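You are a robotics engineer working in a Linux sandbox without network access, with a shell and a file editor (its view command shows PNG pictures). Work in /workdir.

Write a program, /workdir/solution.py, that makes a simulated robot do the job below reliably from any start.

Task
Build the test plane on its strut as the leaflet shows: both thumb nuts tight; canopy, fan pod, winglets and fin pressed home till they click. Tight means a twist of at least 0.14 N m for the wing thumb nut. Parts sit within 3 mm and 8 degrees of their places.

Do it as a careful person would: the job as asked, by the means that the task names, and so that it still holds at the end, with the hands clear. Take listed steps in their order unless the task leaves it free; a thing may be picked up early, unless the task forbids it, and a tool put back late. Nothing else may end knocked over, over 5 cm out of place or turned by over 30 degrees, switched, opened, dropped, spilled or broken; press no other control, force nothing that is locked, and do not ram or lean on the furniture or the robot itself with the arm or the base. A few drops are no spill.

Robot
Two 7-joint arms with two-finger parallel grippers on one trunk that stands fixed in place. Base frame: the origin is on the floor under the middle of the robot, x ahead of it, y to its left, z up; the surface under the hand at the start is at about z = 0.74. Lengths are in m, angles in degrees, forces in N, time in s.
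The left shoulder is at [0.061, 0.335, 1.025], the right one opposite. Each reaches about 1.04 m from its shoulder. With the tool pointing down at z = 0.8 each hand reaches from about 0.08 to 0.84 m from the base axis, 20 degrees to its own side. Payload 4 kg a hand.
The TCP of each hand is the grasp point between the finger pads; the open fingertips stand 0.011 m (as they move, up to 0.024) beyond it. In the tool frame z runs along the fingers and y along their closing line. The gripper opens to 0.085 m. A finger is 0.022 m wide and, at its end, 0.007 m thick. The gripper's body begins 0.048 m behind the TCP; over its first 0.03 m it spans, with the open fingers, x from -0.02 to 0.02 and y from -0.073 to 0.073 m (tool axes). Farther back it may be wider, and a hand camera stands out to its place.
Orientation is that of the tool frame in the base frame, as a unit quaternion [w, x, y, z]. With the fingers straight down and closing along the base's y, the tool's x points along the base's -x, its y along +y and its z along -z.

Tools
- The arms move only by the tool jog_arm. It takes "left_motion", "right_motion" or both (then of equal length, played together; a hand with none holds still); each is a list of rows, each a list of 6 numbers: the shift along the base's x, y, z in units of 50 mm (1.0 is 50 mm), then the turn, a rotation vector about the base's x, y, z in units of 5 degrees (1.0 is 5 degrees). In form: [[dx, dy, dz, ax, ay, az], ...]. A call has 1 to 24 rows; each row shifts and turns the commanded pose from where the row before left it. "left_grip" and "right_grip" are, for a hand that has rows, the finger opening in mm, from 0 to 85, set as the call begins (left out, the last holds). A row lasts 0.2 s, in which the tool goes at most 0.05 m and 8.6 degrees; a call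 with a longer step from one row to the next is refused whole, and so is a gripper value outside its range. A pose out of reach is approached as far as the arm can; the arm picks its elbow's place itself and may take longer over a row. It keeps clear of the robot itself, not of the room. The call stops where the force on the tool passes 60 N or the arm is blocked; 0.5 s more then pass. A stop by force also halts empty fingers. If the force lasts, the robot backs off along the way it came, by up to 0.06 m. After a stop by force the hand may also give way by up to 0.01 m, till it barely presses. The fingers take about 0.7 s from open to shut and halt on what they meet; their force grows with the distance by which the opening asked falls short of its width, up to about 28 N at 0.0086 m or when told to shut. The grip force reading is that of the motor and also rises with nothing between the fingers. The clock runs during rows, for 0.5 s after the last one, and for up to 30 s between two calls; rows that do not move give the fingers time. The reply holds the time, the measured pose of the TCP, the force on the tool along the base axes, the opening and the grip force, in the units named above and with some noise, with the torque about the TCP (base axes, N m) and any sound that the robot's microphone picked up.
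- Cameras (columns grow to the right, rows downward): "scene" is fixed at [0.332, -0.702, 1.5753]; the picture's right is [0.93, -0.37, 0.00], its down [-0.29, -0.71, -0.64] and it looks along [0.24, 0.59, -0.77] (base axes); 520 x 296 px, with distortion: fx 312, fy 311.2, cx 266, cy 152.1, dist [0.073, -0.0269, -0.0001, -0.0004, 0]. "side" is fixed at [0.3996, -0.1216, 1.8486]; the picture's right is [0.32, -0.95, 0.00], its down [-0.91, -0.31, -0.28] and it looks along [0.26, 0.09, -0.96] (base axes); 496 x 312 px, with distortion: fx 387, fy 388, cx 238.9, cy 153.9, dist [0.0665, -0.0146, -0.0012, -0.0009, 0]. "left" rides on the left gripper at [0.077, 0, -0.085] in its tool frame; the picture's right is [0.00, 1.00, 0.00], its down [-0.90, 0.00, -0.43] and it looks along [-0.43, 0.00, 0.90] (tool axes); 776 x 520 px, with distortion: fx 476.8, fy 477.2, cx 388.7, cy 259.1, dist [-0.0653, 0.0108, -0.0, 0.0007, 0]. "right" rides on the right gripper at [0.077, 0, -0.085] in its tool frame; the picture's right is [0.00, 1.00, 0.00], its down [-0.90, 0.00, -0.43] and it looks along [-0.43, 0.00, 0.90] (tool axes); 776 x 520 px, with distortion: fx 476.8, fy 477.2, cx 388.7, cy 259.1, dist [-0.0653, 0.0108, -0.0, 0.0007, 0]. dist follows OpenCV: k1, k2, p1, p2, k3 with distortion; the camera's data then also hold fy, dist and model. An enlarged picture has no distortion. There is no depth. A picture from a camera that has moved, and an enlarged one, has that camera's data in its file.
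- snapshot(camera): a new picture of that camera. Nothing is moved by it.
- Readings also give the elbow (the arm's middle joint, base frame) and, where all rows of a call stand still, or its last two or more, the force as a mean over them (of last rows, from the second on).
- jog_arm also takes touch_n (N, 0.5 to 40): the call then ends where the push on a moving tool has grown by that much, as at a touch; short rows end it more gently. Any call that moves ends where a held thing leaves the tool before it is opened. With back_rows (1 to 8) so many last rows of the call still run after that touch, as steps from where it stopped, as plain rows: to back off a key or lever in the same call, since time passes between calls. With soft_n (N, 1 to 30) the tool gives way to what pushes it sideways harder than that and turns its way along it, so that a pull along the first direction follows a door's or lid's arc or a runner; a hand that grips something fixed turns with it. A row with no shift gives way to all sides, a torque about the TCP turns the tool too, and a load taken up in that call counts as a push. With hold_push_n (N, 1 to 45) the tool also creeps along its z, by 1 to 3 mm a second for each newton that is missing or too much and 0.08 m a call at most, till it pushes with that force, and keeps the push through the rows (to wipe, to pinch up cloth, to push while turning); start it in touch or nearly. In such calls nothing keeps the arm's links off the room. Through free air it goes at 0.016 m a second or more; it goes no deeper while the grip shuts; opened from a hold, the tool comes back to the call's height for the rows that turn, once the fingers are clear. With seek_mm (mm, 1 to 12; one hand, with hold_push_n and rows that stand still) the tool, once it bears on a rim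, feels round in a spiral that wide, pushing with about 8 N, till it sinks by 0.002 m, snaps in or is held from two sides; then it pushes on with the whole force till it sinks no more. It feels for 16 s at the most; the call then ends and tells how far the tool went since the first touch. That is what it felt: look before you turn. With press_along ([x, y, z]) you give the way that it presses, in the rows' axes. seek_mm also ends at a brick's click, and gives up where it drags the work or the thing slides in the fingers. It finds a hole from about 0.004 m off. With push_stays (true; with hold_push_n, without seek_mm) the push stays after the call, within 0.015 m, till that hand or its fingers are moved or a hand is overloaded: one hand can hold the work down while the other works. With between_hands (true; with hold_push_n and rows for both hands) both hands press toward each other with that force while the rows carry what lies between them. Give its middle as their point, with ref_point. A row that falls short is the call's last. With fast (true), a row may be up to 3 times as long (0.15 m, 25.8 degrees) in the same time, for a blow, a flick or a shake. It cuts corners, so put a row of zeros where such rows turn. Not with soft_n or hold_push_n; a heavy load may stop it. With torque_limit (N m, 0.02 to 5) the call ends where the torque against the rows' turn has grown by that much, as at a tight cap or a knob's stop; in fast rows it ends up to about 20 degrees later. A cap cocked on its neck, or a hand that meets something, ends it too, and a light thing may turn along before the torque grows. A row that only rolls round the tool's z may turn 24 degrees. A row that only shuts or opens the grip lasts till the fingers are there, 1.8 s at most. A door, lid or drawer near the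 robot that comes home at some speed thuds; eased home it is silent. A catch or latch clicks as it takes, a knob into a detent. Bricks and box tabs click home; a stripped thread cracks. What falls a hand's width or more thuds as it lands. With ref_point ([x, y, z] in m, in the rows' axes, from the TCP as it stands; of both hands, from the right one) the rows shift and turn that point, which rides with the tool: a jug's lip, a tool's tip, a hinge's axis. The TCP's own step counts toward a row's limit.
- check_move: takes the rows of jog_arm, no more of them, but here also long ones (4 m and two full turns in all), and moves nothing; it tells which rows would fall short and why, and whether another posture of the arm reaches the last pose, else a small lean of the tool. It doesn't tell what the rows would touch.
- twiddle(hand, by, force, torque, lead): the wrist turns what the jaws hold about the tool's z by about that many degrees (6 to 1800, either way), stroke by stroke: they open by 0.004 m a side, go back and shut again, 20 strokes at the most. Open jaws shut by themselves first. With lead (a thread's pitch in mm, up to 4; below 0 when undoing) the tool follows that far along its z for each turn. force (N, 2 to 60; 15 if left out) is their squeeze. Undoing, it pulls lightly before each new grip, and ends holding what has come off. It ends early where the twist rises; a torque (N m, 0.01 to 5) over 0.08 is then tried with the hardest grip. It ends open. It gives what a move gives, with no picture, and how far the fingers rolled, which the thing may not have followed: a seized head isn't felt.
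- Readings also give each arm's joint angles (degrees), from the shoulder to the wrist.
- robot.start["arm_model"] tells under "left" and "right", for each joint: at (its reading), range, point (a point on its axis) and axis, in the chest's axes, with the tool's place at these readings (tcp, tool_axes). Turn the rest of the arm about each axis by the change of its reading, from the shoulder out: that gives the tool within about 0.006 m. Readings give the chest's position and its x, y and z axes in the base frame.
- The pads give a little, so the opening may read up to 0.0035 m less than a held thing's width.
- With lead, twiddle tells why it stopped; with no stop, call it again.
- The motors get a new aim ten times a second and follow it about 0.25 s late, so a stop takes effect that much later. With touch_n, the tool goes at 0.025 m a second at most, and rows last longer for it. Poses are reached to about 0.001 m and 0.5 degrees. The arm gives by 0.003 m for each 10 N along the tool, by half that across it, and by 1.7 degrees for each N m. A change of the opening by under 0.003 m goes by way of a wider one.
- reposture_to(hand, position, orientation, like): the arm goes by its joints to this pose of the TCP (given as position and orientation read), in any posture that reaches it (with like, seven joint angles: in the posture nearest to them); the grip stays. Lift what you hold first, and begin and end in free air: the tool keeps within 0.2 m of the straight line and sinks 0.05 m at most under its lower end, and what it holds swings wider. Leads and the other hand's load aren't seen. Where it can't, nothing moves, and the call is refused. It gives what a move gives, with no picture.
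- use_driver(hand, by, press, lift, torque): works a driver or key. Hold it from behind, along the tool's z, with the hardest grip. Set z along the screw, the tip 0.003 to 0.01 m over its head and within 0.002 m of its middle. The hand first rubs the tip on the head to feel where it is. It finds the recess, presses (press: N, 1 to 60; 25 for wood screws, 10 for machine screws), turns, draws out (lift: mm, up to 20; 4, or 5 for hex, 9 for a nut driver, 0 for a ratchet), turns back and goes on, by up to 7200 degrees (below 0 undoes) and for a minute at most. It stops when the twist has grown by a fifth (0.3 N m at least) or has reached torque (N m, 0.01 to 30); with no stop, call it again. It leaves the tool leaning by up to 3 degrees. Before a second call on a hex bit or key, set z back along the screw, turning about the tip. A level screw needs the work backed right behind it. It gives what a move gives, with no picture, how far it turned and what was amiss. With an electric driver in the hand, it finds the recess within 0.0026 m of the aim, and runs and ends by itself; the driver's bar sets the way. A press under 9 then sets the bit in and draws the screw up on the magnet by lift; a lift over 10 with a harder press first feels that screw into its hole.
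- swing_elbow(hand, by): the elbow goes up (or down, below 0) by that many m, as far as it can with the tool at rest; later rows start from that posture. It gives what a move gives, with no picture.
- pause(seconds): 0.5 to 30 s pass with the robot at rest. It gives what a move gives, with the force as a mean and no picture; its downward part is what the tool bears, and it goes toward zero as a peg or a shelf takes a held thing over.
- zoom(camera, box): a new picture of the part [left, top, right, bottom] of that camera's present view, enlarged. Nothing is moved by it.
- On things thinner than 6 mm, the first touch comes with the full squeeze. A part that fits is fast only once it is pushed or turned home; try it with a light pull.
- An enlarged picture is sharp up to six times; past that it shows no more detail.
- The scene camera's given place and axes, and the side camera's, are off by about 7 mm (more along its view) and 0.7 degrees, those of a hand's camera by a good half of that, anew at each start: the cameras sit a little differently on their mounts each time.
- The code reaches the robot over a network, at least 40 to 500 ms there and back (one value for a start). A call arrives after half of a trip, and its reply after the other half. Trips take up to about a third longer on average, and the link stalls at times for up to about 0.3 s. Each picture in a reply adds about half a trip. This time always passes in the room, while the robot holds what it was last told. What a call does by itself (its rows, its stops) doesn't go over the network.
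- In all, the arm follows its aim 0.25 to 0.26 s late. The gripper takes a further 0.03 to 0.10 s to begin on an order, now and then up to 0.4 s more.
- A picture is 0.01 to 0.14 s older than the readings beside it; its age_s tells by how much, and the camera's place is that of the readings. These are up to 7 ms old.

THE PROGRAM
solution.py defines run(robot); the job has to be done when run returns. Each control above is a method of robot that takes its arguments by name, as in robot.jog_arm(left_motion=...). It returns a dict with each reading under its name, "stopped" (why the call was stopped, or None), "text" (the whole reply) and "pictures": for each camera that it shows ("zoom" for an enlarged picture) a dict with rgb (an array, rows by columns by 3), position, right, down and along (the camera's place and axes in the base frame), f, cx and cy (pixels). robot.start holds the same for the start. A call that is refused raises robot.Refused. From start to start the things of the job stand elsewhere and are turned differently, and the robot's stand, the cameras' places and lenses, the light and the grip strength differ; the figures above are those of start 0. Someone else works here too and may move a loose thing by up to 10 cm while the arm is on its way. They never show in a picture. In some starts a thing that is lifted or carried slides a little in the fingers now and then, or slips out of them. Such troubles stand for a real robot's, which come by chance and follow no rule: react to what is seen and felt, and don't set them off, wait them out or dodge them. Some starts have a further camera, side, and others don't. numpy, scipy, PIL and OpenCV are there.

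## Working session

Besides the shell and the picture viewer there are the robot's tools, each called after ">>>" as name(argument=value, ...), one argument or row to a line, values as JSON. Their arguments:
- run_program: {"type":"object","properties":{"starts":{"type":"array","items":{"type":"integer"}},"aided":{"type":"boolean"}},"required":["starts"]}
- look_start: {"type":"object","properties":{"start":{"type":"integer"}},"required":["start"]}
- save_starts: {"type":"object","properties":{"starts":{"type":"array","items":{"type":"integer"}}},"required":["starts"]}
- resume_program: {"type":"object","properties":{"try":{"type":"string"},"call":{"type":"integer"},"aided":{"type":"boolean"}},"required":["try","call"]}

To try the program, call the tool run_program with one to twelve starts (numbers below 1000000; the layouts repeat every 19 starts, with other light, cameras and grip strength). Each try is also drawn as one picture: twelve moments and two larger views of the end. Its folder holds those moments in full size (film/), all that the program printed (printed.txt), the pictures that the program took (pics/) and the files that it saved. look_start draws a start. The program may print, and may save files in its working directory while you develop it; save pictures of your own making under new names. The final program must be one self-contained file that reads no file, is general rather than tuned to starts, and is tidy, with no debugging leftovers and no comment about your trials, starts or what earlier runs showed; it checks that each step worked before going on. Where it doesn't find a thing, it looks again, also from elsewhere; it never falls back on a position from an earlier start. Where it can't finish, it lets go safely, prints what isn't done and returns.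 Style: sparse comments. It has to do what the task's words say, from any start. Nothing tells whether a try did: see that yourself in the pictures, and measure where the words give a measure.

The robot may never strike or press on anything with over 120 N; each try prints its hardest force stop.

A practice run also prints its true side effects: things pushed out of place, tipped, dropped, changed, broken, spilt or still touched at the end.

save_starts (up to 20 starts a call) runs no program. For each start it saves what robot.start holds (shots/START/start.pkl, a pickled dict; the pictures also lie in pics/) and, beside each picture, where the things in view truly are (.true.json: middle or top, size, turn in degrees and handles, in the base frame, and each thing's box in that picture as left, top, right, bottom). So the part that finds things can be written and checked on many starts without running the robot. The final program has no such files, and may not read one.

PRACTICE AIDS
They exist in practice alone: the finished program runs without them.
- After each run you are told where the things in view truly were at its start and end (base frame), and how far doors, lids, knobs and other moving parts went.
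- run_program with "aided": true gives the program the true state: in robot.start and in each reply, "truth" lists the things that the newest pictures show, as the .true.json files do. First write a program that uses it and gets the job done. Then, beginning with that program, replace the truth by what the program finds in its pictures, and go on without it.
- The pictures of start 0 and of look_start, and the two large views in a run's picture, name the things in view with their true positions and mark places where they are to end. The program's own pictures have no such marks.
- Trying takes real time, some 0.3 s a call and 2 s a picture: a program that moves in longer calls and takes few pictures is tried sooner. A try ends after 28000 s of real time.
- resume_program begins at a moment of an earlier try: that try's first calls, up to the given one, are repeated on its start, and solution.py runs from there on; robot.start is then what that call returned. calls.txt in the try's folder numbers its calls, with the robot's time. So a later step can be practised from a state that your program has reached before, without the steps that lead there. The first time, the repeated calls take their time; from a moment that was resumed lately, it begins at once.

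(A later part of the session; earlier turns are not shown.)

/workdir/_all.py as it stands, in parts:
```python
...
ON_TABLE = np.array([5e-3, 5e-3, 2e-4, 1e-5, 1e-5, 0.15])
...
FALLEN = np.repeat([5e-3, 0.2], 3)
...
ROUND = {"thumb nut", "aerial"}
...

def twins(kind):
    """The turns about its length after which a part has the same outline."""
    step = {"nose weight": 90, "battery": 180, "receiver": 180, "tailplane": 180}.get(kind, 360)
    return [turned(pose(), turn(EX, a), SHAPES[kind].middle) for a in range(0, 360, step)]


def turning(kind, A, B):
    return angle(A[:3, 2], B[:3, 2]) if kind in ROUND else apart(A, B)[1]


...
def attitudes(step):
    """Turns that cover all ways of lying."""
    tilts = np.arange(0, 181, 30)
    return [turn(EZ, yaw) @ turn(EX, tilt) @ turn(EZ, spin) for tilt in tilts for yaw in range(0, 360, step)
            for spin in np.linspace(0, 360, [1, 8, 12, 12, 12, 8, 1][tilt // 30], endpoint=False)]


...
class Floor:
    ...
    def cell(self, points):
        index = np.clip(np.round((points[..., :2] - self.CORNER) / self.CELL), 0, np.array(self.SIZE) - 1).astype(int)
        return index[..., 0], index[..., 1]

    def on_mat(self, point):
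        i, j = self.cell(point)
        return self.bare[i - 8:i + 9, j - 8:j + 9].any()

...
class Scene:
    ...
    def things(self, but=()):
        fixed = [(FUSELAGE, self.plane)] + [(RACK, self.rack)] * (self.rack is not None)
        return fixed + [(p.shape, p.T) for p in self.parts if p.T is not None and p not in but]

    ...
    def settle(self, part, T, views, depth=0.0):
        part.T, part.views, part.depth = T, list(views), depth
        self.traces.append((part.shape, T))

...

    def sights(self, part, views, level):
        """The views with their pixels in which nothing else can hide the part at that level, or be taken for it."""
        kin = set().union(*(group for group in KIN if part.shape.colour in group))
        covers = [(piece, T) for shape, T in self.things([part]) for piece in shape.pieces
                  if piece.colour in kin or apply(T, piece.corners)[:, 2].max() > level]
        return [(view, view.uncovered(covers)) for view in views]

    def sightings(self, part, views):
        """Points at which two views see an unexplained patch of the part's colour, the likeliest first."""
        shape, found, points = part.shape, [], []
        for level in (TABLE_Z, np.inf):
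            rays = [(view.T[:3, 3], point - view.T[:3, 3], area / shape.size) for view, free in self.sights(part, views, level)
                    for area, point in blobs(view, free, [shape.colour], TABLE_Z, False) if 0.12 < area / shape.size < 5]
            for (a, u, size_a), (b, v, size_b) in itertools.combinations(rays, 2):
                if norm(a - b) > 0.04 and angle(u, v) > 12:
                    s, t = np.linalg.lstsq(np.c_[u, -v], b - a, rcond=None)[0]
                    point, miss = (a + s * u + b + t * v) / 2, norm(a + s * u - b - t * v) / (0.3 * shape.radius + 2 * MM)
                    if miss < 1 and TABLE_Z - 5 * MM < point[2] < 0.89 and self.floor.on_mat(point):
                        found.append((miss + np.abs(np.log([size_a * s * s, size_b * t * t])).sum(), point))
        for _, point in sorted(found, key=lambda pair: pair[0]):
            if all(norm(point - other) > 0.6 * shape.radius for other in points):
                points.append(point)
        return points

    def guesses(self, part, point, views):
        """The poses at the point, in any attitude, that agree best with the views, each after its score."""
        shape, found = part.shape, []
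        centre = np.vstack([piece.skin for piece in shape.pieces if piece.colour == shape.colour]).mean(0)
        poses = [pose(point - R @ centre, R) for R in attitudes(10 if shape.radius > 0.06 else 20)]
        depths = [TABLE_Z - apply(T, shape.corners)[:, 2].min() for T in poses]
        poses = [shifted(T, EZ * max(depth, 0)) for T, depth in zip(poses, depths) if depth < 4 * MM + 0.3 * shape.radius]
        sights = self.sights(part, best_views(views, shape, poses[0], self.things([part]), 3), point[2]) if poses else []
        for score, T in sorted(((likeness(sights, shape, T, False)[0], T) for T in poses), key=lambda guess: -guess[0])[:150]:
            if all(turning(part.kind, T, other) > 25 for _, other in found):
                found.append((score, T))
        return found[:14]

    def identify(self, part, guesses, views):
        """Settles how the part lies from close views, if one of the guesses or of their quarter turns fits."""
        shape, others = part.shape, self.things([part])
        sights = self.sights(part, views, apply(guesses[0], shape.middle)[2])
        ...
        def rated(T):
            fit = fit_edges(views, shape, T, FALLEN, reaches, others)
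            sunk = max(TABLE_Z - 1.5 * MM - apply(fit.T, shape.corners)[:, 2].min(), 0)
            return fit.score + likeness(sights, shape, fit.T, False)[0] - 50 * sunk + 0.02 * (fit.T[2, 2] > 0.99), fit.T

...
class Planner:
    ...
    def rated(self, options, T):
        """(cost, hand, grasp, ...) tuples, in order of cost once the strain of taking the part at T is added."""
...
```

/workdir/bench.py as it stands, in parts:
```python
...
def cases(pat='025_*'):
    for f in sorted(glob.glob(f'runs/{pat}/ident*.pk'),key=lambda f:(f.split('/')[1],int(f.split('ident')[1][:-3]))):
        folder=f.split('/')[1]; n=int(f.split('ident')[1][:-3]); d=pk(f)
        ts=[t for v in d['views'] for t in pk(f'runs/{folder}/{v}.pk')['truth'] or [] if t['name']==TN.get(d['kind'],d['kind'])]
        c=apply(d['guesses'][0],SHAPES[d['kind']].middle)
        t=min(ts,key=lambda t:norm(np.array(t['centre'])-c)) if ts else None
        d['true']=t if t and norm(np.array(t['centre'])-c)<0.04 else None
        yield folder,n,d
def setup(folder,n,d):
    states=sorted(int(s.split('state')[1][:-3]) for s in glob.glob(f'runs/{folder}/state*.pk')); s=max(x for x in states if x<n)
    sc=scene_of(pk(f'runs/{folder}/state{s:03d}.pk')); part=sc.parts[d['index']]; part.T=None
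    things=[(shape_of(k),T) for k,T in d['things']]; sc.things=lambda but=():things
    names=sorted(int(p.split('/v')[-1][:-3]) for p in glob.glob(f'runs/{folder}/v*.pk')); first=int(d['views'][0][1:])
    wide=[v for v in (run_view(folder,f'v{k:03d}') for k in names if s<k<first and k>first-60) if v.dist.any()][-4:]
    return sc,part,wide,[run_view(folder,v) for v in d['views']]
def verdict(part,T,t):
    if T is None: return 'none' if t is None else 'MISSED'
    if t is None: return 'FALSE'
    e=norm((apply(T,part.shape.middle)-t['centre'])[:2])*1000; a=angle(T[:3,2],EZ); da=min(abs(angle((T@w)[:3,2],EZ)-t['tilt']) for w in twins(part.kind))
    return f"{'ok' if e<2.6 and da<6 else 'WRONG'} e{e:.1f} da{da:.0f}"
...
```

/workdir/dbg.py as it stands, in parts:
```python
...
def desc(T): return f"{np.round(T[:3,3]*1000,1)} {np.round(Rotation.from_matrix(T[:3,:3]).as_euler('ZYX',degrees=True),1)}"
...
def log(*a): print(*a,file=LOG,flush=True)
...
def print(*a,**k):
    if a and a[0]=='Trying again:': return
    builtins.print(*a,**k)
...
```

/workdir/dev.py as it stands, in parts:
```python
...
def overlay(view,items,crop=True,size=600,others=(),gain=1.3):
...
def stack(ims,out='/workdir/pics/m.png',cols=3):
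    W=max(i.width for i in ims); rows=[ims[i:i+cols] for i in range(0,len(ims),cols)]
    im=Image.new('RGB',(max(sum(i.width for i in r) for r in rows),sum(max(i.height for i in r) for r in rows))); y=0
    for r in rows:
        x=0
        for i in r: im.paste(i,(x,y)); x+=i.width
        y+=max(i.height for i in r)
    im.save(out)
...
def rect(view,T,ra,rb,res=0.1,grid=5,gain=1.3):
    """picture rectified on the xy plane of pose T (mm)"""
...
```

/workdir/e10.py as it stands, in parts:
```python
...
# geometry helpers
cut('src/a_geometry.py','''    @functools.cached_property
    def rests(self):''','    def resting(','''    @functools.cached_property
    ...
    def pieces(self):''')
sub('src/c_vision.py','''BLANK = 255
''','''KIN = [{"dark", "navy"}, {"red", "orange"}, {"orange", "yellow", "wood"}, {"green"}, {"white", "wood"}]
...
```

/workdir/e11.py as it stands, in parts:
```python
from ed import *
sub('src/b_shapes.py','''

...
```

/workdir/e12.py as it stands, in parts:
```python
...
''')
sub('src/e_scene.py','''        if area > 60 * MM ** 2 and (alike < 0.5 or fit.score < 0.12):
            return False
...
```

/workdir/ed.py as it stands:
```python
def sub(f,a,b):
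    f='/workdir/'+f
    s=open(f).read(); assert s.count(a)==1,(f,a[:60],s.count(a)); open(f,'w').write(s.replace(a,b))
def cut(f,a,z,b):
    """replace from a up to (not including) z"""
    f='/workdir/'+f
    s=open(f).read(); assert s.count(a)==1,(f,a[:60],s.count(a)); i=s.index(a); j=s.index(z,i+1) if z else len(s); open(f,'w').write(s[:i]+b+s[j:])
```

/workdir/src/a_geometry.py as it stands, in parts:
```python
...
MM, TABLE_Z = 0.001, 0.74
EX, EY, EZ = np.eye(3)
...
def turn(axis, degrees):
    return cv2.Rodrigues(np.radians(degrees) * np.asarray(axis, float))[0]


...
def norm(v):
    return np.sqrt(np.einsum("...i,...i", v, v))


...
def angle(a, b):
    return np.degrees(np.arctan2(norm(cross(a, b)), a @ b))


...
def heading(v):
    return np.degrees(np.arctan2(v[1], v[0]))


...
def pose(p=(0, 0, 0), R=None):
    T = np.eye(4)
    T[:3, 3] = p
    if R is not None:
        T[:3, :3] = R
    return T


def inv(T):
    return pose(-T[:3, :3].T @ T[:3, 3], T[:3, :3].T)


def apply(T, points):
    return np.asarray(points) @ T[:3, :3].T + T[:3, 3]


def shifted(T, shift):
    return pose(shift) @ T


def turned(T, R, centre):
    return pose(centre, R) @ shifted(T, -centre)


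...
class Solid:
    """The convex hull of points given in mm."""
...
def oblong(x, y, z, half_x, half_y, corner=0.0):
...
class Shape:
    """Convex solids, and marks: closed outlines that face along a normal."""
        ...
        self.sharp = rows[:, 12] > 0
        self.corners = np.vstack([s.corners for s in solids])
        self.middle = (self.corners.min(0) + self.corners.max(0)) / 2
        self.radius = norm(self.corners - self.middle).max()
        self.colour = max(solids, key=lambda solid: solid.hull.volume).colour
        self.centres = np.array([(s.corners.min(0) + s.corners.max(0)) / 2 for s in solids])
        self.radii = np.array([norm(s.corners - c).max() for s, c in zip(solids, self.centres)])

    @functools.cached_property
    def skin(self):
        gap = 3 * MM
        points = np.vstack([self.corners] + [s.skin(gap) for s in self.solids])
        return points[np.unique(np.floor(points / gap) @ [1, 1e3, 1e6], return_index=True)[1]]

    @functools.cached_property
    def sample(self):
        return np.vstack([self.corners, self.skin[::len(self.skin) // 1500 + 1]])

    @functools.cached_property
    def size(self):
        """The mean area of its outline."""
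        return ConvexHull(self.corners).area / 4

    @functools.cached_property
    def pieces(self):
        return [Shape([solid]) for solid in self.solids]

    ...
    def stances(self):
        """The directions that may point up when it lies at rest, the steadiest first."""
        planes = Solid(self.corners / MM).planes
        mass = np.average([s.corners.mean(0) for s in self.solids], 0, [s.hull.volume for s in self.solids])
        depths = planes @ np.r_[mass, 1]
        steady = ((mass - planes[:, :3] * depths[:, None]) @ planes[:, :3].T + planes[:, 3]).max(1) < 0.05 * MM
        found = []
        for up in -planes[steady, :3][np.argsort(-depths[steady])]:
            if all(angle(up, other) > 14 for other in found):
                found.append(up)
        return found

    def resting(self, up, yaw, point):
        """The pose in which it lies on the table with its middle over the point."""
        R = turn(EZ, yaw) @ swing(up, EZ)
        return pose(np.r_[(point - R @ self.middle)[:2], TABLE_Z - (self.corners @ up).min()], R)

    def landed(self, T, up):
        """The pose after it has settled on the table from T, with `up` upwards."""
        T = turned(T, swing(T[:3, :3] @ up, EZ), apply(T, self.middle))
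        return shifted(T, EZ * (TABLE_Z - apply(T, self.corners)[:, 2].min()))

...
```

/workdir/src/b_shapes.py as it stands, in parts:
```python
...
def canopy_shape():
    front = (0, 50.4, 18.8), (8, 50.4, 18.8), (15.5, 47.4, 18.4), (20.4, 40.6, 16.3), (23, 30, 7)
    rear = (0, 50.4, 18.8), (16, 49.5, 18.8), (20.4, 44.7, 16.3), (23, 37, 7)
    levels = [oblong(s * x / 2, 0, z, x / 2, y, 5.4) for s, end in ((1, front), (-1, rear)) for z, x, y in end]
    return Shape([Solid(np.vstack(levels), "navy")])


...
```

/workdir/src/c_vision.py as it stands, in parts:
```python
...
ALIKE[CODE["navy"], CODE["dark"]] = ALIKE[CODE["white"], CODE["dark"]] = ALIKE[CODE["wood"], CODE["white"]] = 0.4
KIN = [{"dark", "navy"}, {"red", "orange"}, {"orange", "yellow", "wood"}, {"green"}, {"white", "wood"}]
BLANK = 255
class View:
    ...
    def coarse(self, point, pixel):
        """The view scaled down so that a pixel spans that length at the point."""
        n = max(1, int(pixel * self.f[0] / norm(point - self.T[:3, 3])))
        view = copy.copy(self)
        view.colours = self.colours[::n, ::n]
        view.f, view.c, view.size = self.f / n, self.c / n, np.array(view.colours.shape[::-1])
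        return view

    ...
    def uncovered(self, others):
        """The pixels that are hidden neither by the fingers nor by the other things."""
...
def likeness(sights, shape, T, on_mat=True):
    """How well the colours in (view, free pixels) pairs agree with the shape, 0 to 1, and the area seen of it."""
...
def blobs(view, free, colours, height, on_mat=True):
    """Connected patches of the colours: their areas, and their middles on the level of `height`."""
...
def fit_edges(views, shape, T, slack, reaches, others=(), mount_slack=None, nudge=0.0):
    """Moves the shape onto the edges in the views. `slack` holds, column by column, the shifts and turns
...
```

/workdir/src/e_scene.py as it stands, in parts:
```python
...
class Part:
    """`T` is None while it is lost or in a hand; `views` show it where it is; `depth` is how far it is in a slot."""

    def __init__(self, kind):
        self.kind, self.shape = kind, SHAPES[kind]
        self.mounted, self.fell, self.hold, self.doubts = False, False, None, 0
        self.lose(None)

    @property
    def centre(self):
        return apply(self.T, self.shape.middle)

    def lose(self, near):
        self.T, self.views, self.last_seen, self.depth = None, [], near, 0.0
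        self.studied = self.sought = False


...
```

```bash
cd /workdir && python3 - <<'E'
from ed import *
sub('src/a_geometry.py','''        found = []
        for up in -planes''','''        found = [EZ]
        for up in -planes''')
sub('src/a_geometry.py','at rest, the steadiest first."""','at rest."""')
cut('src/e_scene.py','    def sights(self, part',None,'''    def sights(self, part, views, level):
        """The views with their pixels in which nothing else can hide the part at that level, or be taken for it."""
        kin = set().union(*(group for group in KIN if part.shape.colour in group))
        covers = [(piece, T) for shape, T in self.things([part]) for piece in shape.pieces
                  if piece.colour in kin or apply(T, piece.corners)[:, 2].max() > level]
        return [(view, view.uncovered(covers)) for view in views]

    def rays(self, part, view):
        """The unexplained patches of the part's colour: the rays through them to the table, and their relative sizes."""
        eye, shape = view.T[:3, 3], part.shape
        return [(eye, point - eye, area / shape.size) for level in (TABLE_Z, np.inf)
                for area, point in blobs(*self.sights(part, [view], level)[0], [shape.colour], TABLE_Z, False)
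                if 0.12 < area / shape.size < 5]

    def sightings(self, part, rays, earlier):
        """Points where the rays meet earlier ones, or mat that used to be bare, the likeliest first."""
        shape, found, points = part.shape, [], []
        for (a, u, size_a), (b, v, size_b) in itertools.product(rays, earlier):
            if norm(a - b) > 0.04 and angle(u, v) > 12:
                s, t = np.linalg.lstsq(np.c_[u, -v], b - a, rcond=None)[0]
                point, miss = (a + s * u + b + t * v) / 2, norm(a + s * u - b - t * v) / (0.3 * shape.radius + 2 * MM)
                if miss < 1 and TABLE_Z - 5 * MM < point[2] < 0.89 and self.floor.on_mat(point):
                    found.append((miss + np.abs(np.log([size_a * s * s, size_b * t * t])).sum(), point))
        for eye, way, size in rays:
            point = eye + way * (1 + 8 * MM / way[2])
            if self.floor.bare[self.floor.cell(point)] and size > 0.25:
                found.append((2 + 2 * abs(np.log(size)), point))
        for _, point in sorted(found, key=lambda pair: pair[0]):
            if all(norm(point - other) > 0.6 * shape.radius for other in points):
                points.append(point)
        return points

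    def guesses(self, part, point, views):
        """The poses at the point that agree best with the views, on the table and in any attitude, with their scores."""
        shape, step = part.shape, 10 if part.shape.radius > 0.06 else 20
        centre = np.vstack([piece.skin for piece in shape.pieces if piece.colour == shape.colour]).mean(0)
        sights = self.sights(part, [view.coarse(point, shape.radius / 25) for view in views], point[2])
        ups = {round(up[2], 1): up for up in shape.stances}.values() if part.kind in ROUND else shape.stances
        lying = [shape.resting(up, yaw, point) for up in ups for yaw in range(0, 360, step // 2)]
        lying = [shifted(T, (point - apply(T, centre)) * [1, 1, 0]) for T in lying]
        lying = [T for T in lying if abs(apply(T, centre)[2] - point[2]) < 6 * MM + 0.3 * shape.radius]
        loose = [pose(point - R @ centre, R) for R in attitudes(step)]
        depths = [TABLE_Z - apply(T, shape.corners)[:, 2].min() for T in loose]
        loose = [shifted(T, EZ * max(depth, 0)) for T, depth in zip(loose, depths) if depth < 4 * MM + 0.3 * shape.radius]
        found = [], []
        for poses, best in zip((lying, loose), found):
            for score, T in sorted(((likeness(sights, shape, T, False)[0], T) for T in poses), key=lambda guess: -guess[0])[:150]:
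                if len(best) < 12 and all(turning(part.kind, T, other @ twin) > 25 for _, other in best for twin in twins(part.kind)):
                    best.append((score, T))
        return found

    def identify(self, part, point, views):
        """Settles how the part lies near the point from two close views, if a pose fits them."""
        shape, others, fits = part.shape, self.things([part]), []
        seen = self.sightings(part, *(self.rays(part, view) for view in views))
        point = next((other for other in seen if norm(other - point) < 0.025 + shape.radius / 2), point)
        sights = self.sights(part, [view.coarse(point, shape.radius / 50) for view in views], point[2])
        reaches = [max(shape.radius / MM * share, 2) for share in (0.25, 0.2, 0.14, 0.1, 0.06, 0.03)] + [1.5, 1, 0.7]

        def attempt(T, lying):
            fit = fit_edges(views, shape, T, ON_TABLE if lying else FALLEN, reaches, others)
            sunk = max(TABLE_Z - 1.5 * MM - apply(fit.T, shape.corners)[:, 2].min(), 0)
            fits.append((fit.score + likeness(sights, shape, fit.T, False)[0] - 50 * sunk + 0.08 * lying, fit, lying))

        def best():
            return max(fits, key=lambda rated: rated[0])

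        for guesses, lying in zip(self.guesses(part, point, views), (True, False)):
            for score, T in guesses:
                if score > 0.25:
                    attempt(T, lying)
        merit = 0
        while fits and best()[0] > max(merit + 0.04, 0.8):
            merit, fit, _ = best()
            turns = [*Rotation.create_group("O").as_matrix(), *(turn(axis, 20) for axis in np.r_[np.eye(3), -np.eye(3)])]
            for T in (fit.T @ turned(pose(), R, shape.middle) for R in turns):
                if likeness(sights, shape, T, False)[0] > 0.45:
                    attempt(T, False)
            T = best()[1].T
            attempt(shape.landed(T, max(shape.stances, key=lambda up: up @ T[2, :3])), True)
        if merit > 1.2 and best()[1].score > 0.55:
            T = max((best()[1].T @ twin for twin in twins(part.kind)), key=lambda T: T[2, 2])
            if part.kind in ROUND:
                T = T @ pose(R=turn(EZ, heading(T[2, :3])))
            self.settle(part, T, views)
''')
sub('src/e_scene.py','''def twins(kind):''','''@functools.cache
def twins(kind):''')
sub('src/c_vision.py','''{"orange", "yellow", "wood"}''','''{"orange", "yellow"}''')
E
cat > b2.py <<'E'
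from bench import *
import _all
k=int(sys.argv[1]); only=sys.argv[2:]
for i,(folder,n,d) in enumerate(cases('02[5-9]_*')):
    if (only and f'{folder[-2:]}:{n}' not in only) or (not only and i%2!=k): continue
    sc,part,wide,views=setup(folder,n,d); t=time.time()
    p=d['point'] if 'point' in d else apply(d['guesses'][0],part.shape.middle); sc.identify(part,p,views); t=time.time()-t; s=''
    if part.T is not None:
        f=fit_edges(views,part.shape,part.T,np.full(6,1e-6),[0.7],sc.things()); c=part.centre
        s=f"score {f.score:.2f} alike {likeness(sc.sights(part,views,c[2]),part.shape,part.T,False)[0]:.2f} low {(apply(part.T,part.shape.corners)[:,2].min()-TABLE_Z)*1000:.1f} tilt {angle(part.T[:3,2],EZ):.0f}"
    print(folder[-2:],n,d['kind'],d['true'] and (d['true']['centre'],d['true']['tilt']),verdict(part,part.T,d['true']),s,f'{t:.0f}s',flush=True)
    if only: stack([overlay(v,[(part.shape,part.T if part.T is not None else d['guesses'][0])],size=450,gain=1.5,others=sc.things()) for v in views],f'pics/b{only.index(f"{folder[-2:]}:{n}")}.png')
if only: stack([Image.open(f'pics/b{i}.png') for i in range(len(only))],cols=2)
E
python3 -c "import dev"; (timeout 570 python3 b2.py 0 > /tmp/a.txt 2>&1 &  timeout 570 python3 b2.py 1 > /tmp/b.txt 2>&1; wait); sort -k1,1n -k2,2n /tmp/a.txt /tmp/b.txt | cut -c1-150
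```

```text
19 454 aerial ([0.75, -0.342, 0.745], 94) ok e0.7 da0 score 0.81 alike 0.88 low 1.3 tilt 94 6s
19 477 aerial ([0.762, -0.336, 0.745], 94) ok e0.2 da0 score 0.81 alike 0.89 low 0.2 tilt 94 6s
22 93 nose weight ([0.636, -0.145, 0.747], 90) ok e0.4 da0 score 0.79 alike 0.92 low 0.1 tilt 90 8s
22 108 nose weight ([0.636, -0.145, 0.747], 90) ok e0.5 da0 score 0.81 alike 0.86 low 0.0 tilt 90 9s
22 124 nose weight ([0.636, -0.145, 0.747], 90) ok e0.3 da0 score 0.77 alike 0.85 low -0.0 tilt 90 7s
22 152 battery ([0.545, -0.023, 0.755], 0) ok e0.5 da2 score 0.89 alike 0.96 low 1.0 tilt 2 6s
22 197 receiver ([0.484, -0.225, 0.747], 90) ok e0.9 da0 score 0.82 alike 0.96 low 0.1 tilt 90 5s
22 223 receiver ([0.484, -0.225, 0.747], 90) ok e0.8 da0 score 0.78 alike 0.96 low 0.1 tilt 90 6s
22 257 receiver ([0.484, -0.225, 0.747], 90) ok e1.0 da0 score 0.80 alike 0.96 low 0.1 tilt 90 6s
22 287 servo ([0.504, -0.101, 0.755], 0) ok e0.4 da0 score 0.89 alike 0.76 low 1.4 tilt 0 7s
22 339 servo ([0.56, -0.097, 0.755], 0) ok e0.4 da0 score 0.88 alike 0.88 low 1.5 tilt 0 7s
22 400 canopy ([0.503, 0.087, 0.752], 0) ok e0.6 da0 score 0.84 alike 0.90 low -0.1 tilt 0 5s
22 553 thumb nut ([0.346, 0.062, 0.748], 43) ok e0.2 da1 score 0.88 alike 0.95 low -0.1 tilt 44 6s
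22 587 thumb nut ([0.608, -0.172, 0.831], 0) ok e0.1 da2 score 0.88 alike 0.89 low 86.2 tilt 2 12s
22 680 winglet ([0.612, -0.152, 0.742], 90) ok e0.3 da0 score 0.83 alike 0.97 low 0.1 tilt 90 11s
22 704 winglet ([0.438, -0.118, 0.742], 90) ok e1.0 da0 score 0.83 alike 0.97 low 1.0 tilt 90 8s
22 727 winglet ([0.436, -0.12, 0.742], 90) ok e0.8 da0 score 0.78 alike 0.97 low 0.3 tilt 90 7s
22 750 winglet ([0.435, -0.122, 0.742], 90) ok e1.5 da0 score 0.76 alike 0.97 low 0.4 tilt 90 7s
22 765 winglet ([0.435, -0.122, 0.742], 90) ok e1.4 da0 score 0.77 alike 0.97 low 0.4 tilt 90 8s
22 780 winglet ([0.435, -0.122, 0.742], 90) ok e1.4 da0 score 0.79 alike 0.97 low 0.4 tilt 90 7s
22 795 winglet ([0.435, -0.122, 0.742], 90) ok e1.3 da0 score 0.78 alike 0.97 low 0.4 tilt 90 8s
22 833 fan pod None none  5s
22 842 fan pod None none  5s
22 858 fan pod None none  5s
22 867 fan pod None none  4s
22 887 fan pod None none  2s
22 899 fan pod None none  2s
22 1021 fin ([0.548, -0.319, 0.756], 108) ok e0.4 da1 score 0.84 alike 0.96 low 0.5 tilt 109 9s
22 1037 fin ([0.548, -0.319, 0.756], 108) ok e0.5 da1 score 0.87 alike 0.96 low 0.7 tilt 109 9s
22 1053 fin ([0.548, -0.319, 0.756], 108) ok e0.4 da1 score 0.86 alike 0.97 low 0.7 tilt 109 12s
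28 53 fin None none  9s
28 65 winglet ([0.673, -0.139, 0.77], 0) WRONG e4.2 da38 score 0.90 alike 0.86 low 0.0 tilt 38 5s
28 76 winglet ([0.63, -0.139, 0.77], 0) WRONG e3.3 da38 score 0.85 alike 0.87 low 0.0 tilt 38 5s
28 182 battery ([0.726, 0.076, 0.755], 0) ok e0.5 da1 score 0.79 alike 0.97 low 0.9 tilt 1 8s
28 233 battery ([0.622, 0.233, 0.837], 47) ok e0.8 da1 score 0.84 alike 0.97 low 74.2 tilt 46 6s
28 246 battery ([0.622, 0.233, 0.837], 47) ok e0.6 da1 score 0.82 alike 0.97 low 74.0 tilt 46 6s
28 257 battery ([0.622, 0.233, 0.837], 47) ok e1.0 da2 score 0.82 alike 0.97 low 73.7 tilt 45 11s
28 270 battery ([0.622, 0.233, 0.837], 47) ok e1.0 da1 score 0.84 alike 0.97 low 73.9 tilt 46 13s
28 414 servo None none  8s
28 437 servo ([0.739, -0.242, 0.746], 90) ok e0.7 da0 score 0.82 alike 0.81 low 0.2 tilt 90 9s
28 458 servo ([0.74, -0.204, 0.746], 90) ok e0.1 da0 score 0.87 alike 0.86 low 0.4 tilt 90 10s
28 539 canopy ([0.393, 0.079, 0.752], 180) ok e0.8 da0 score 0.68 alike 0.78 low 0.0 tilt 180 8s
28 551 canopy ([0.393, 0.079, 0.752], 180) WRONG e3.5 da139 score 0.76 alike 0.79 low -1.7 tilt 41 6s
28 586 canopy ([0.393, 0.079, 0.752], 180) ok e1.2 da2 score 0.74 alike 0.76 low -1.5 tilt 178 7s
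28 604 canopy ([0.393, 0.079, 0.752], 180) WRONG e2.2 da137 score 0.79 alike 0.74 low -2.3 tilt 43 6s
28 802 thumb nut ([0.673, 0.195, 0.749], 90) ok e0.8 da0 score 0.87 alike 0.94 low -0.1 tilt 90 6s
28 829 thumb nut ([0.468, -0.018, 0.746], 0) WRONG e0.6 da44 score 0.64 alike 0.94 low -0.1 tilt 44 6s
28 887 thumb nut ([0.591, 0.135, 0.838], 55) ok e0.4 da1 score 0.84 alike 0.91 low 89.2 tilt 54 5s
28 913 thumb nut ([0.598, 0.14, 0.836], 0) ok e0.3 da4 score 0.84 alike 0.95 low 89.9 tilt 4 11s
28 953 thumb nut ([0.666, 0.157, 0.838], 43) ok e0.3 da1 score 0.85 alike 0.93 low 89.8 tilt 44 5s
28 997 winglet ([0.551, -0.017, 0.747], 127) ok e0.7 da0 score 0.93 alike 0.94 low -0.0 tilt 127 6s
28 1032 winglet ([0.539, 0.022, 0.742], 90) ok e1.1 da0 score 0.77 alike 0.96 low -0.2 tilt 90 9s
28 1145 winglet ([0.449, 0.125, 0.742], 90) ok e0.9 da0 score 0.79 alike 0.97 low 0.2 tilt 90 8s
28 1161 winglet ([0.449, 0.125, 0.742], 90) ok e0.9 da0 score 0.80 alike 0.97 low 0.1 tilt 90 8s
28 1184 winglet ([0.449, 0.125, 0.742], 90) ok e0.8 da0 score 0.76 alike 0.96 low 0.2 tilt 90 8s
28 1208 winglet ([0.448, 0.124, 0.742], 90) ok e1.1 da0 score 0.78 alike 0.97 low 0.1 tilt 90 8s
28 1255 fan pod ([0.554, 0.253, 0.752], 75) ok e0.8 da2 score 0.83 alike 0.94 low -0.9 tilt 73 10s
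28 1346 fin None none  5s
28 1356 fin None none  5s
28 1368 fin None none  5s
28 1378 fin None none  5s
28 1388 fin None none  8s
28 1399 fin None none  19s
28 1422 fin ([0.585, -0.137, 0.779], 0) WRONG e11.1 da174 score 0.80 alike 0.62 low 3.1 tilt 174 5s
28 1446 fin ([0.467, -0.098, 0.742], 90) ok e0.5 da0 score 0.90 alike 0.83 low 0.3 tilt 90 9s
28 1468 fin ([0.467, -0.098, 0.742], 90) ok e0.6 da0 score 0.87 alike 0.85 low 0.3 tilt 90 10s
```

```bash
cd /workdir && python3 b2.py 0 28:551 28:604 28:539 28:829 | cut -c1-150
```

```text
28 539 canopy ([0.393, 0.079, 0.752], 180) ok e0.8 da0 score 0.68 alike 0.78 low 0.0 tilt 180 8s
28 551 canopy ([0.393, 0.079, 0.752], 180) WRONG e3.5 da139 score 0.76 alike 0.79 low -1.7 tilt 41 7s
28 604 canopy ([0.393, 0.079, 0.752], 180) WRONG e2.2 da137 score 0.79 alike 0.74 low -2.3 tilt 43 7s
28 829 thumb nut ([0.468, -0.018, 0.746], 0) WRONG e0.6 da44 score 0.64 alike 0.94 low -0.1 tilt 44 7s
```

View /workdir/pics/m.png

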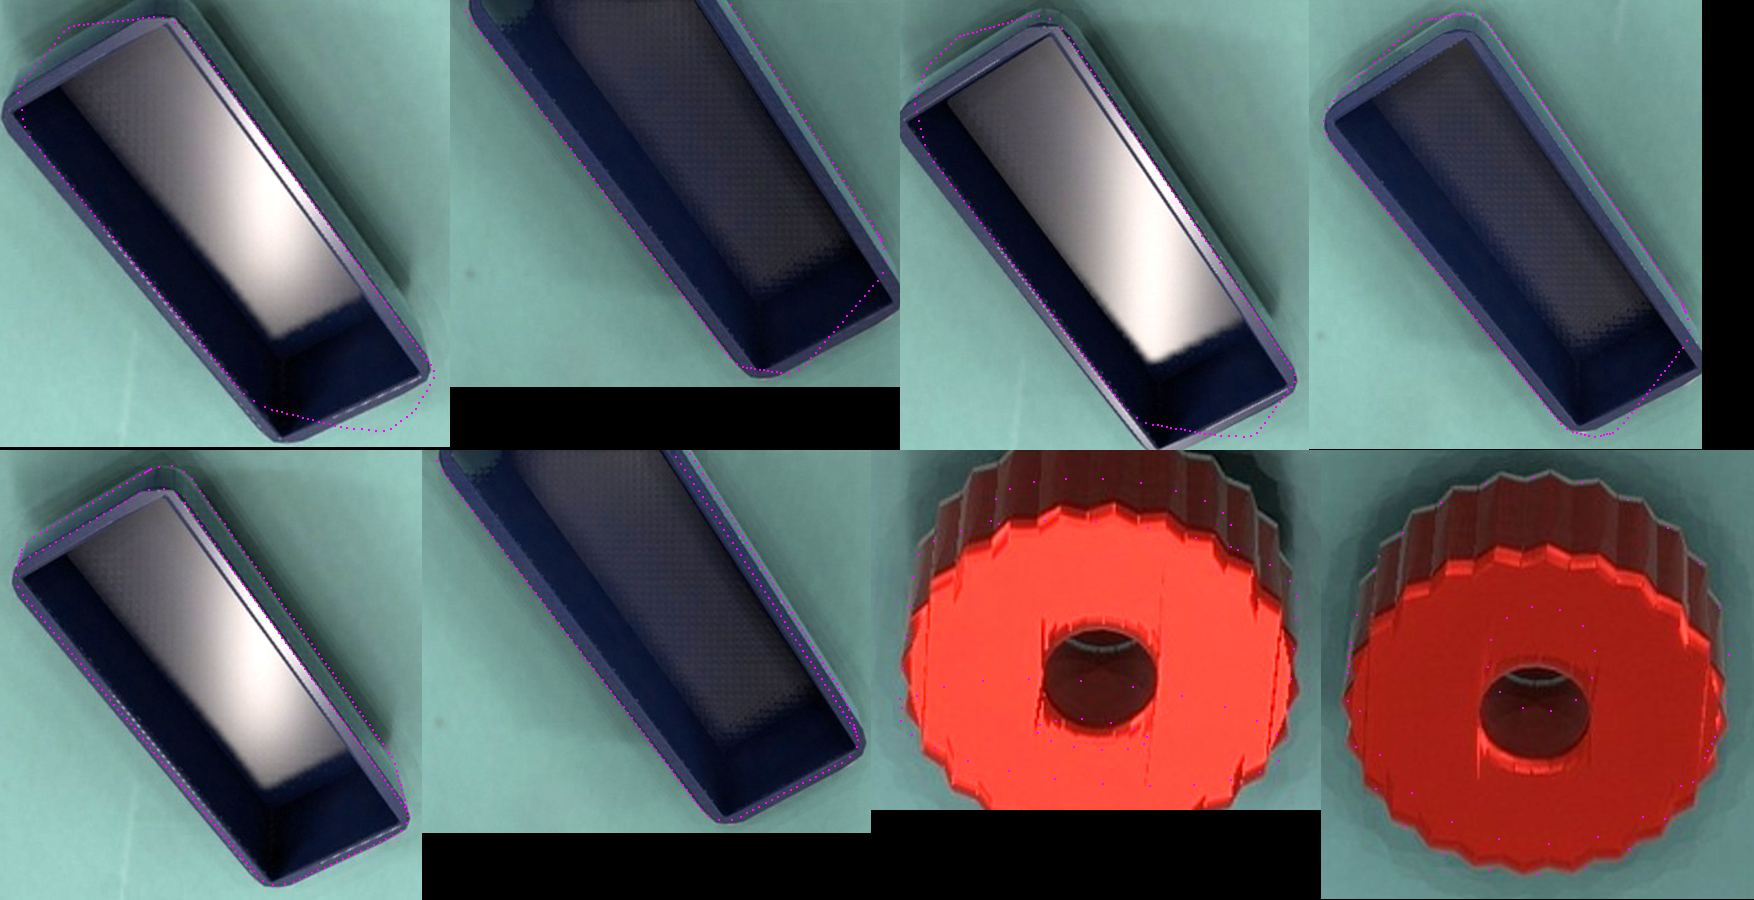

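```bash
cd /workdir && cat > r5.py <<'E'
from bench import *
for folder,n,d in cases('025_*'):
    if (folder[-2:],n) in (('28',539),('28',604)):
        sc,part,wide,views=setup(folder,n,d); t=d['true']
        T=part.shape.resting(-EZ,0,np.array(t['centre']))
        fs=[fit_edges(views,part.shape,part.shape.resting(-EZ,y,np.array(t['centre'])),ON_TABLE,[6,4,3,2,1.5,1,.7]) for y in range(0,360,10)]
        f=max(fs,key=lambda f:f.score); print(f.score,desc(f.T))
        ims=[rect(v,f.T,(-56,56),(-24,24),0.14) for v in views]
        stack(ims,f'pics/c{n}.png',cols=2)
    if (folder[-2:],n)==('28',829):
        sc,part,wide,views=setup(folder,n,d); t=d['true']; print(t['centre'])
        seen=sc.sightings(part,*(sc.rays(part,v) for v in views)); print(seen)
        for s,T in sc.guesses(part,seen[0],views)[0]:
            f=fit_edges(views,part.shape,T,ON_TABLE,[3.7,3,2,2,2,2,1.5,1,.7]); print(round(s,2),round(angle(T[:3,2],EZ)),desc(f.T),f.score)
stack([Image.open(f'pics/c{n}.png') for n in (539,604)],cols=1)
E
python3 r5.py
```

```text
0.6751370493057497 [393.75  78.84 763.11] ypr [-56.78  -0.   180.  ]
0.6431469589668002 [393.41  79.24 763.14] ypr [-56.88  -0.   180.  ]
[0.468, -0.018, 0.746]
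[array([ 0.46794679, -0.01811092,  0.74893022])]
0.93 90 [474.88 -21.43 749.76] ypr [-115.75   67.5    90.  ] 0.5127864880074073
0.93 90 [460.39 -20.51 749.75] ypr [106.72  67.5   90.  ] 0.555062182198715
0.93 90 [475.35 -15.53 749.75] ypr [-71.04  67.5   90.  ] 0.5490636142278622
0.93 90 [459.65 -15.51 749.75] ypr [73.31 67.5  90.  ] 0.5607130679554025
0.92 90 [462.86 -12.71 749.79] ypr [43.14 67.5  90.  ] 0.5275248505158882
0.92 90 [463.02 -24.11 749.77] ypr [140.71  67.5   90.  ] 0.5404254363095676
0.92 90 [472.93 -12.62 749.76] ypr [-40.65  67.5   90.  ] 0.5210214404253621
0.92 90 [472.11 -24.52 749.77] ypr [-146.91   67.5    90.  ] 0.5263875391006083
0.92 44 [468.61 -13.23 744.32] ypr [129.96 -33.75 -30.84] 0.6573095586990065
0.92 44 [469.27 -24.29 744.33] ypr [-31.96 -33.75 -30.84] 0.6223917150241209
0.91 44 [463.11 -18.53 744.33] ypr [-131.58  -33.75  -30.84] 0.5985356522406517
0.91 44 [473.05 -18.7  744.32] ypr [ 41.   -33.75 -30.84] 0.592265788234475
```

View /workdir/pics/m.png

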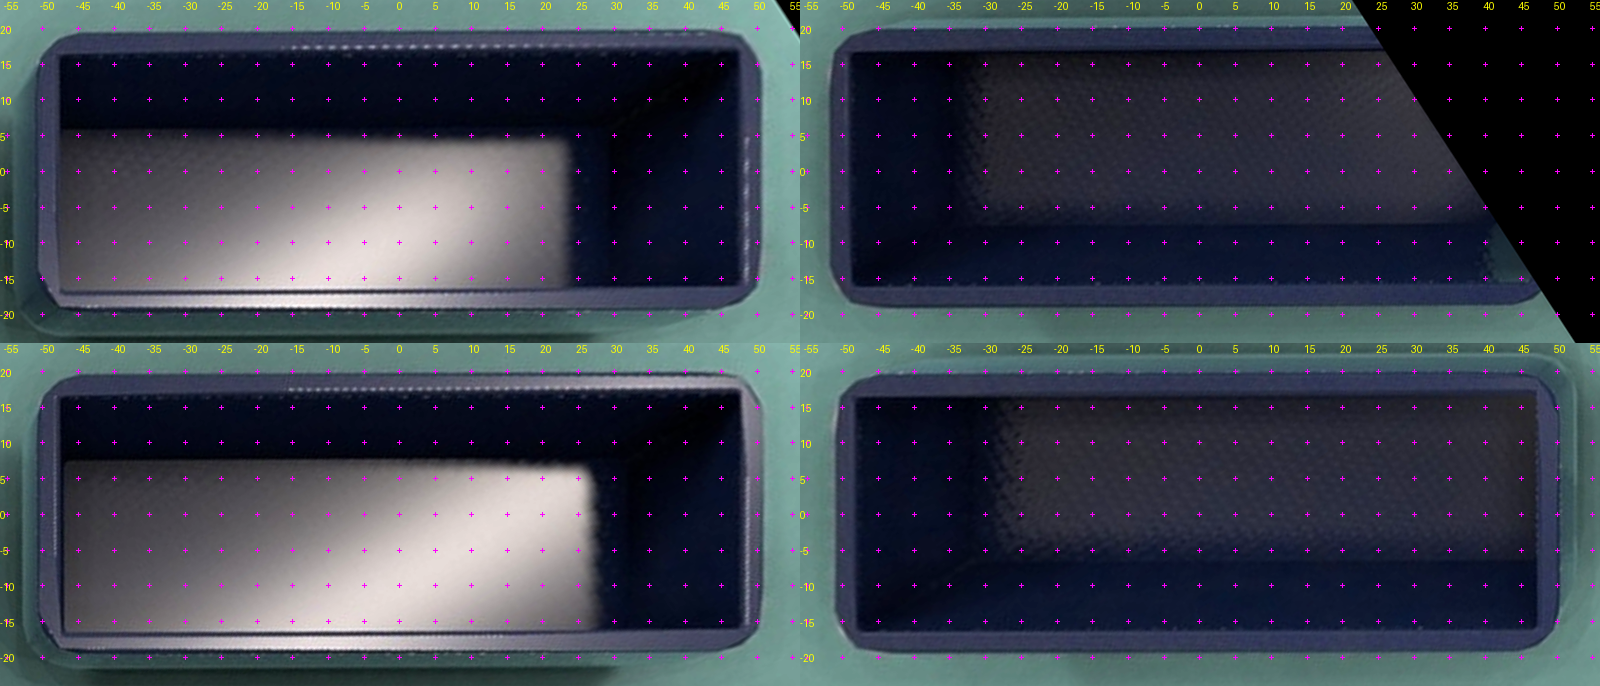

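```bash
cd /workdir && python3 - <<'E'
from ed import *
sub('src/b_shapes.py','return Shape([Solid(np.vstack(levels), "navy")])','return Shape([Solid(np.vstack(levels), "navy")], [(oblong(0, 0, 0, 47.9, 16.4), -EZ)])')
sub('src/e_scene.py','''        ups = {round(up[2], 1): up for up in shape.stances}.values() if part.kind in ROUND else shape.stances
        lying = [shape.resting(up, yaw, point) for up in ups for yaw in range(0, 360, step // 2)]''','''        lying = [shape.resting(up, yaw, point) for up in part.stances for yaw in range(0, 360, step // 2)]''')
sub('src/e_scene.py','''    def lose(self, near):''','''    @property
    def stances(self):
        return {round(up[2], 1): up for up in self.shape.stances}.values() if self.kind in ROUND else self.shape.stances

    def lose(self, near):''')
cut('src/e_scene.py','        def attempt(T, lying):','        if merit > 1.2','''        props = np.vstack([apply(T, other.skin) for other, T in others])

        def attempt(T, lying):
            if likeness(sights, shape, T, False)[0] > 0.35:
                fit = fit_edges(views, shape, T, ON_TABLE if lying else FALLEN, reaches, others)
                sunk = max(TABLE_Z - 1.5 * MM - apply(fit.T, shape.corners)[:, 2].min(), 0)
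                propped = shape.solids and (apply(inv(fit.T), props) @ shape.hull.T + shape.hull[:, 3]).max(1).min() < 4 * MM
                merit = fit.score + likeness(sights, shape, fit.T, False)[0] - 50 * sunk
                fits.append((merit - (0 if lying else 0.06 if propped else 0.2), fit))

        def best():
            return max(fits, key=lambda rated: rated[0])

        for guesses, lying in zip(self.guesses(part, point, views), (True, False)):
            for _, T in guesses:
                attempt(T, lying)
        merit = 0
        while fits and best()[0] > max(merit + 0.04, 0.7):
            merit, fit = best()
            for R in [*Rotation.create_group("O").as_matrix(), *(turn(axis, 20) for axis in np.r_[np.eye(3), -np.eye(3)])]:
                attempt(fit.T @ turned(pose(), R, shape.middle), False)
            T = best()[1].T
            for up in [max(shape.stances, key=lambda up: up @ T[2, :3]), *part.stances]:
                attempt(shape.landed(T, up), True)
''')
sub('src/e_scene.py','''propped = shape.solids and (apply(inv(fit.T), props) @ shape.hull.T + shape.hull[:, 3]).max(1).min() < 4 * MM''','''propped = shape.distance(apply(inv(fit.T), props)) < 4 * MM''')
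sub('src/e_scene.py','''        reaches = [max(shape.radius / MM * share, 2) for share in (0.25, 0.2, 0.14, 0.1, 0.06, 0.03)] + [1.5, 1, 0.7]

''','''        reaches = [max(shape.radius / MM * share, 2) for share in (0.25, 0.2, 0.14, 0.1, 0.06, 0.03)] + [1.5, 1, 0.7]
''')
sub('src/e_scene.py','if merit > 1.2 and','if merit > 1.15 and')
sub('src/a_geometry.py','''        planes = Solid(self.corners / MM).planes
        mass =''','''        planes = self.planes
        mass =''')
sub('src/a_geometry.py','''    @functools.cached_property
    def stances(self):''','''    @functools.cached_property
    def planes(self):
        return Solid(self.corners / MM).planes

    def distance(self, points):
        """How near the points come to its convex hull."""
        near = points[norm(points - self.middle) < self.radius + 0.01]
        return np.min((near @ self.planes[:, :3].T + self.planes[:, 3]).max(1), initial=0.01)

    @functools.cached_property
    def stances(self):''')
E
python3 -c "import dev"; (timeout 570 python3 b2.py 0 > /tmp/a.txt 2>&1 &  timeout 570 python3 b2.py 1 > /tmp/b.txt 2>&1; wait); sort -k1,1n -k2,2n /tmp/a.txt /tmp/b.txt | cut -c1-150 > /tmp/c.txt; grep -c ' ok ' /tmp/c.txt; grep -v 'None none' /tmp/c.txt | grep 'WRONG\|MISS\|FALSE\|canopy\|rror\|low [1-9]\.'
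```

```text
47
22 400 canopy ([0.503, 0.087, 0.752], 0) ok e0.6 da0 score 0.84 alike 0.90 low -0.1 tilt 0 9s
22 680 winglet ([0.612, -0.152, 0.742], 90) MISSED  11s
28 65 winglet ([0.673, -0.139, 0.77], 0) WRONG e4.2 da38 score 0.90 alike 0.86 low 0.0 tilt 38 5s
28 76 winglet ([0.63, -0.139, 0.77], 0) WRONG e3.3 da38 score 0.85 alike 0.87 low 0.0 tilt 38 6s
28 539 canopy ([0.393, 0.079, 0.752], 180) ok e0.6 da0 score 0.64 alike 0.77 low -0.1 tilt 180 9s
28 551 canopy ([0.393, 0.079, 0.752], 180) ok e0.2 da0 score 0.68 alike 0.78 low 0.2 tilt 180 8s
28 586 canopy ([0.393, 0.079, 0.752], 180) ok e0.2 da0 score 0.67 alike 0.76 low 0.1 tilt 180 10s
28 604 canopy ([0.393, 0.079, 0.752], 180) ok e0.3 da0 score 0.71 alike 0.73 low 0.2 tilt 180 9s
28 1255 fan pod ([0.554, 0.253, 0.752], 75) WRONG e1.3 da7 score 0.72 alike 0.95 low -0.1 tilt 68 16s
28 1422 fin ([0.585, -0.137, 0.779], 0) WRONG e11.1 da174 score 0.80 alike 0.62 low 3.1 tilt 174 6s
```

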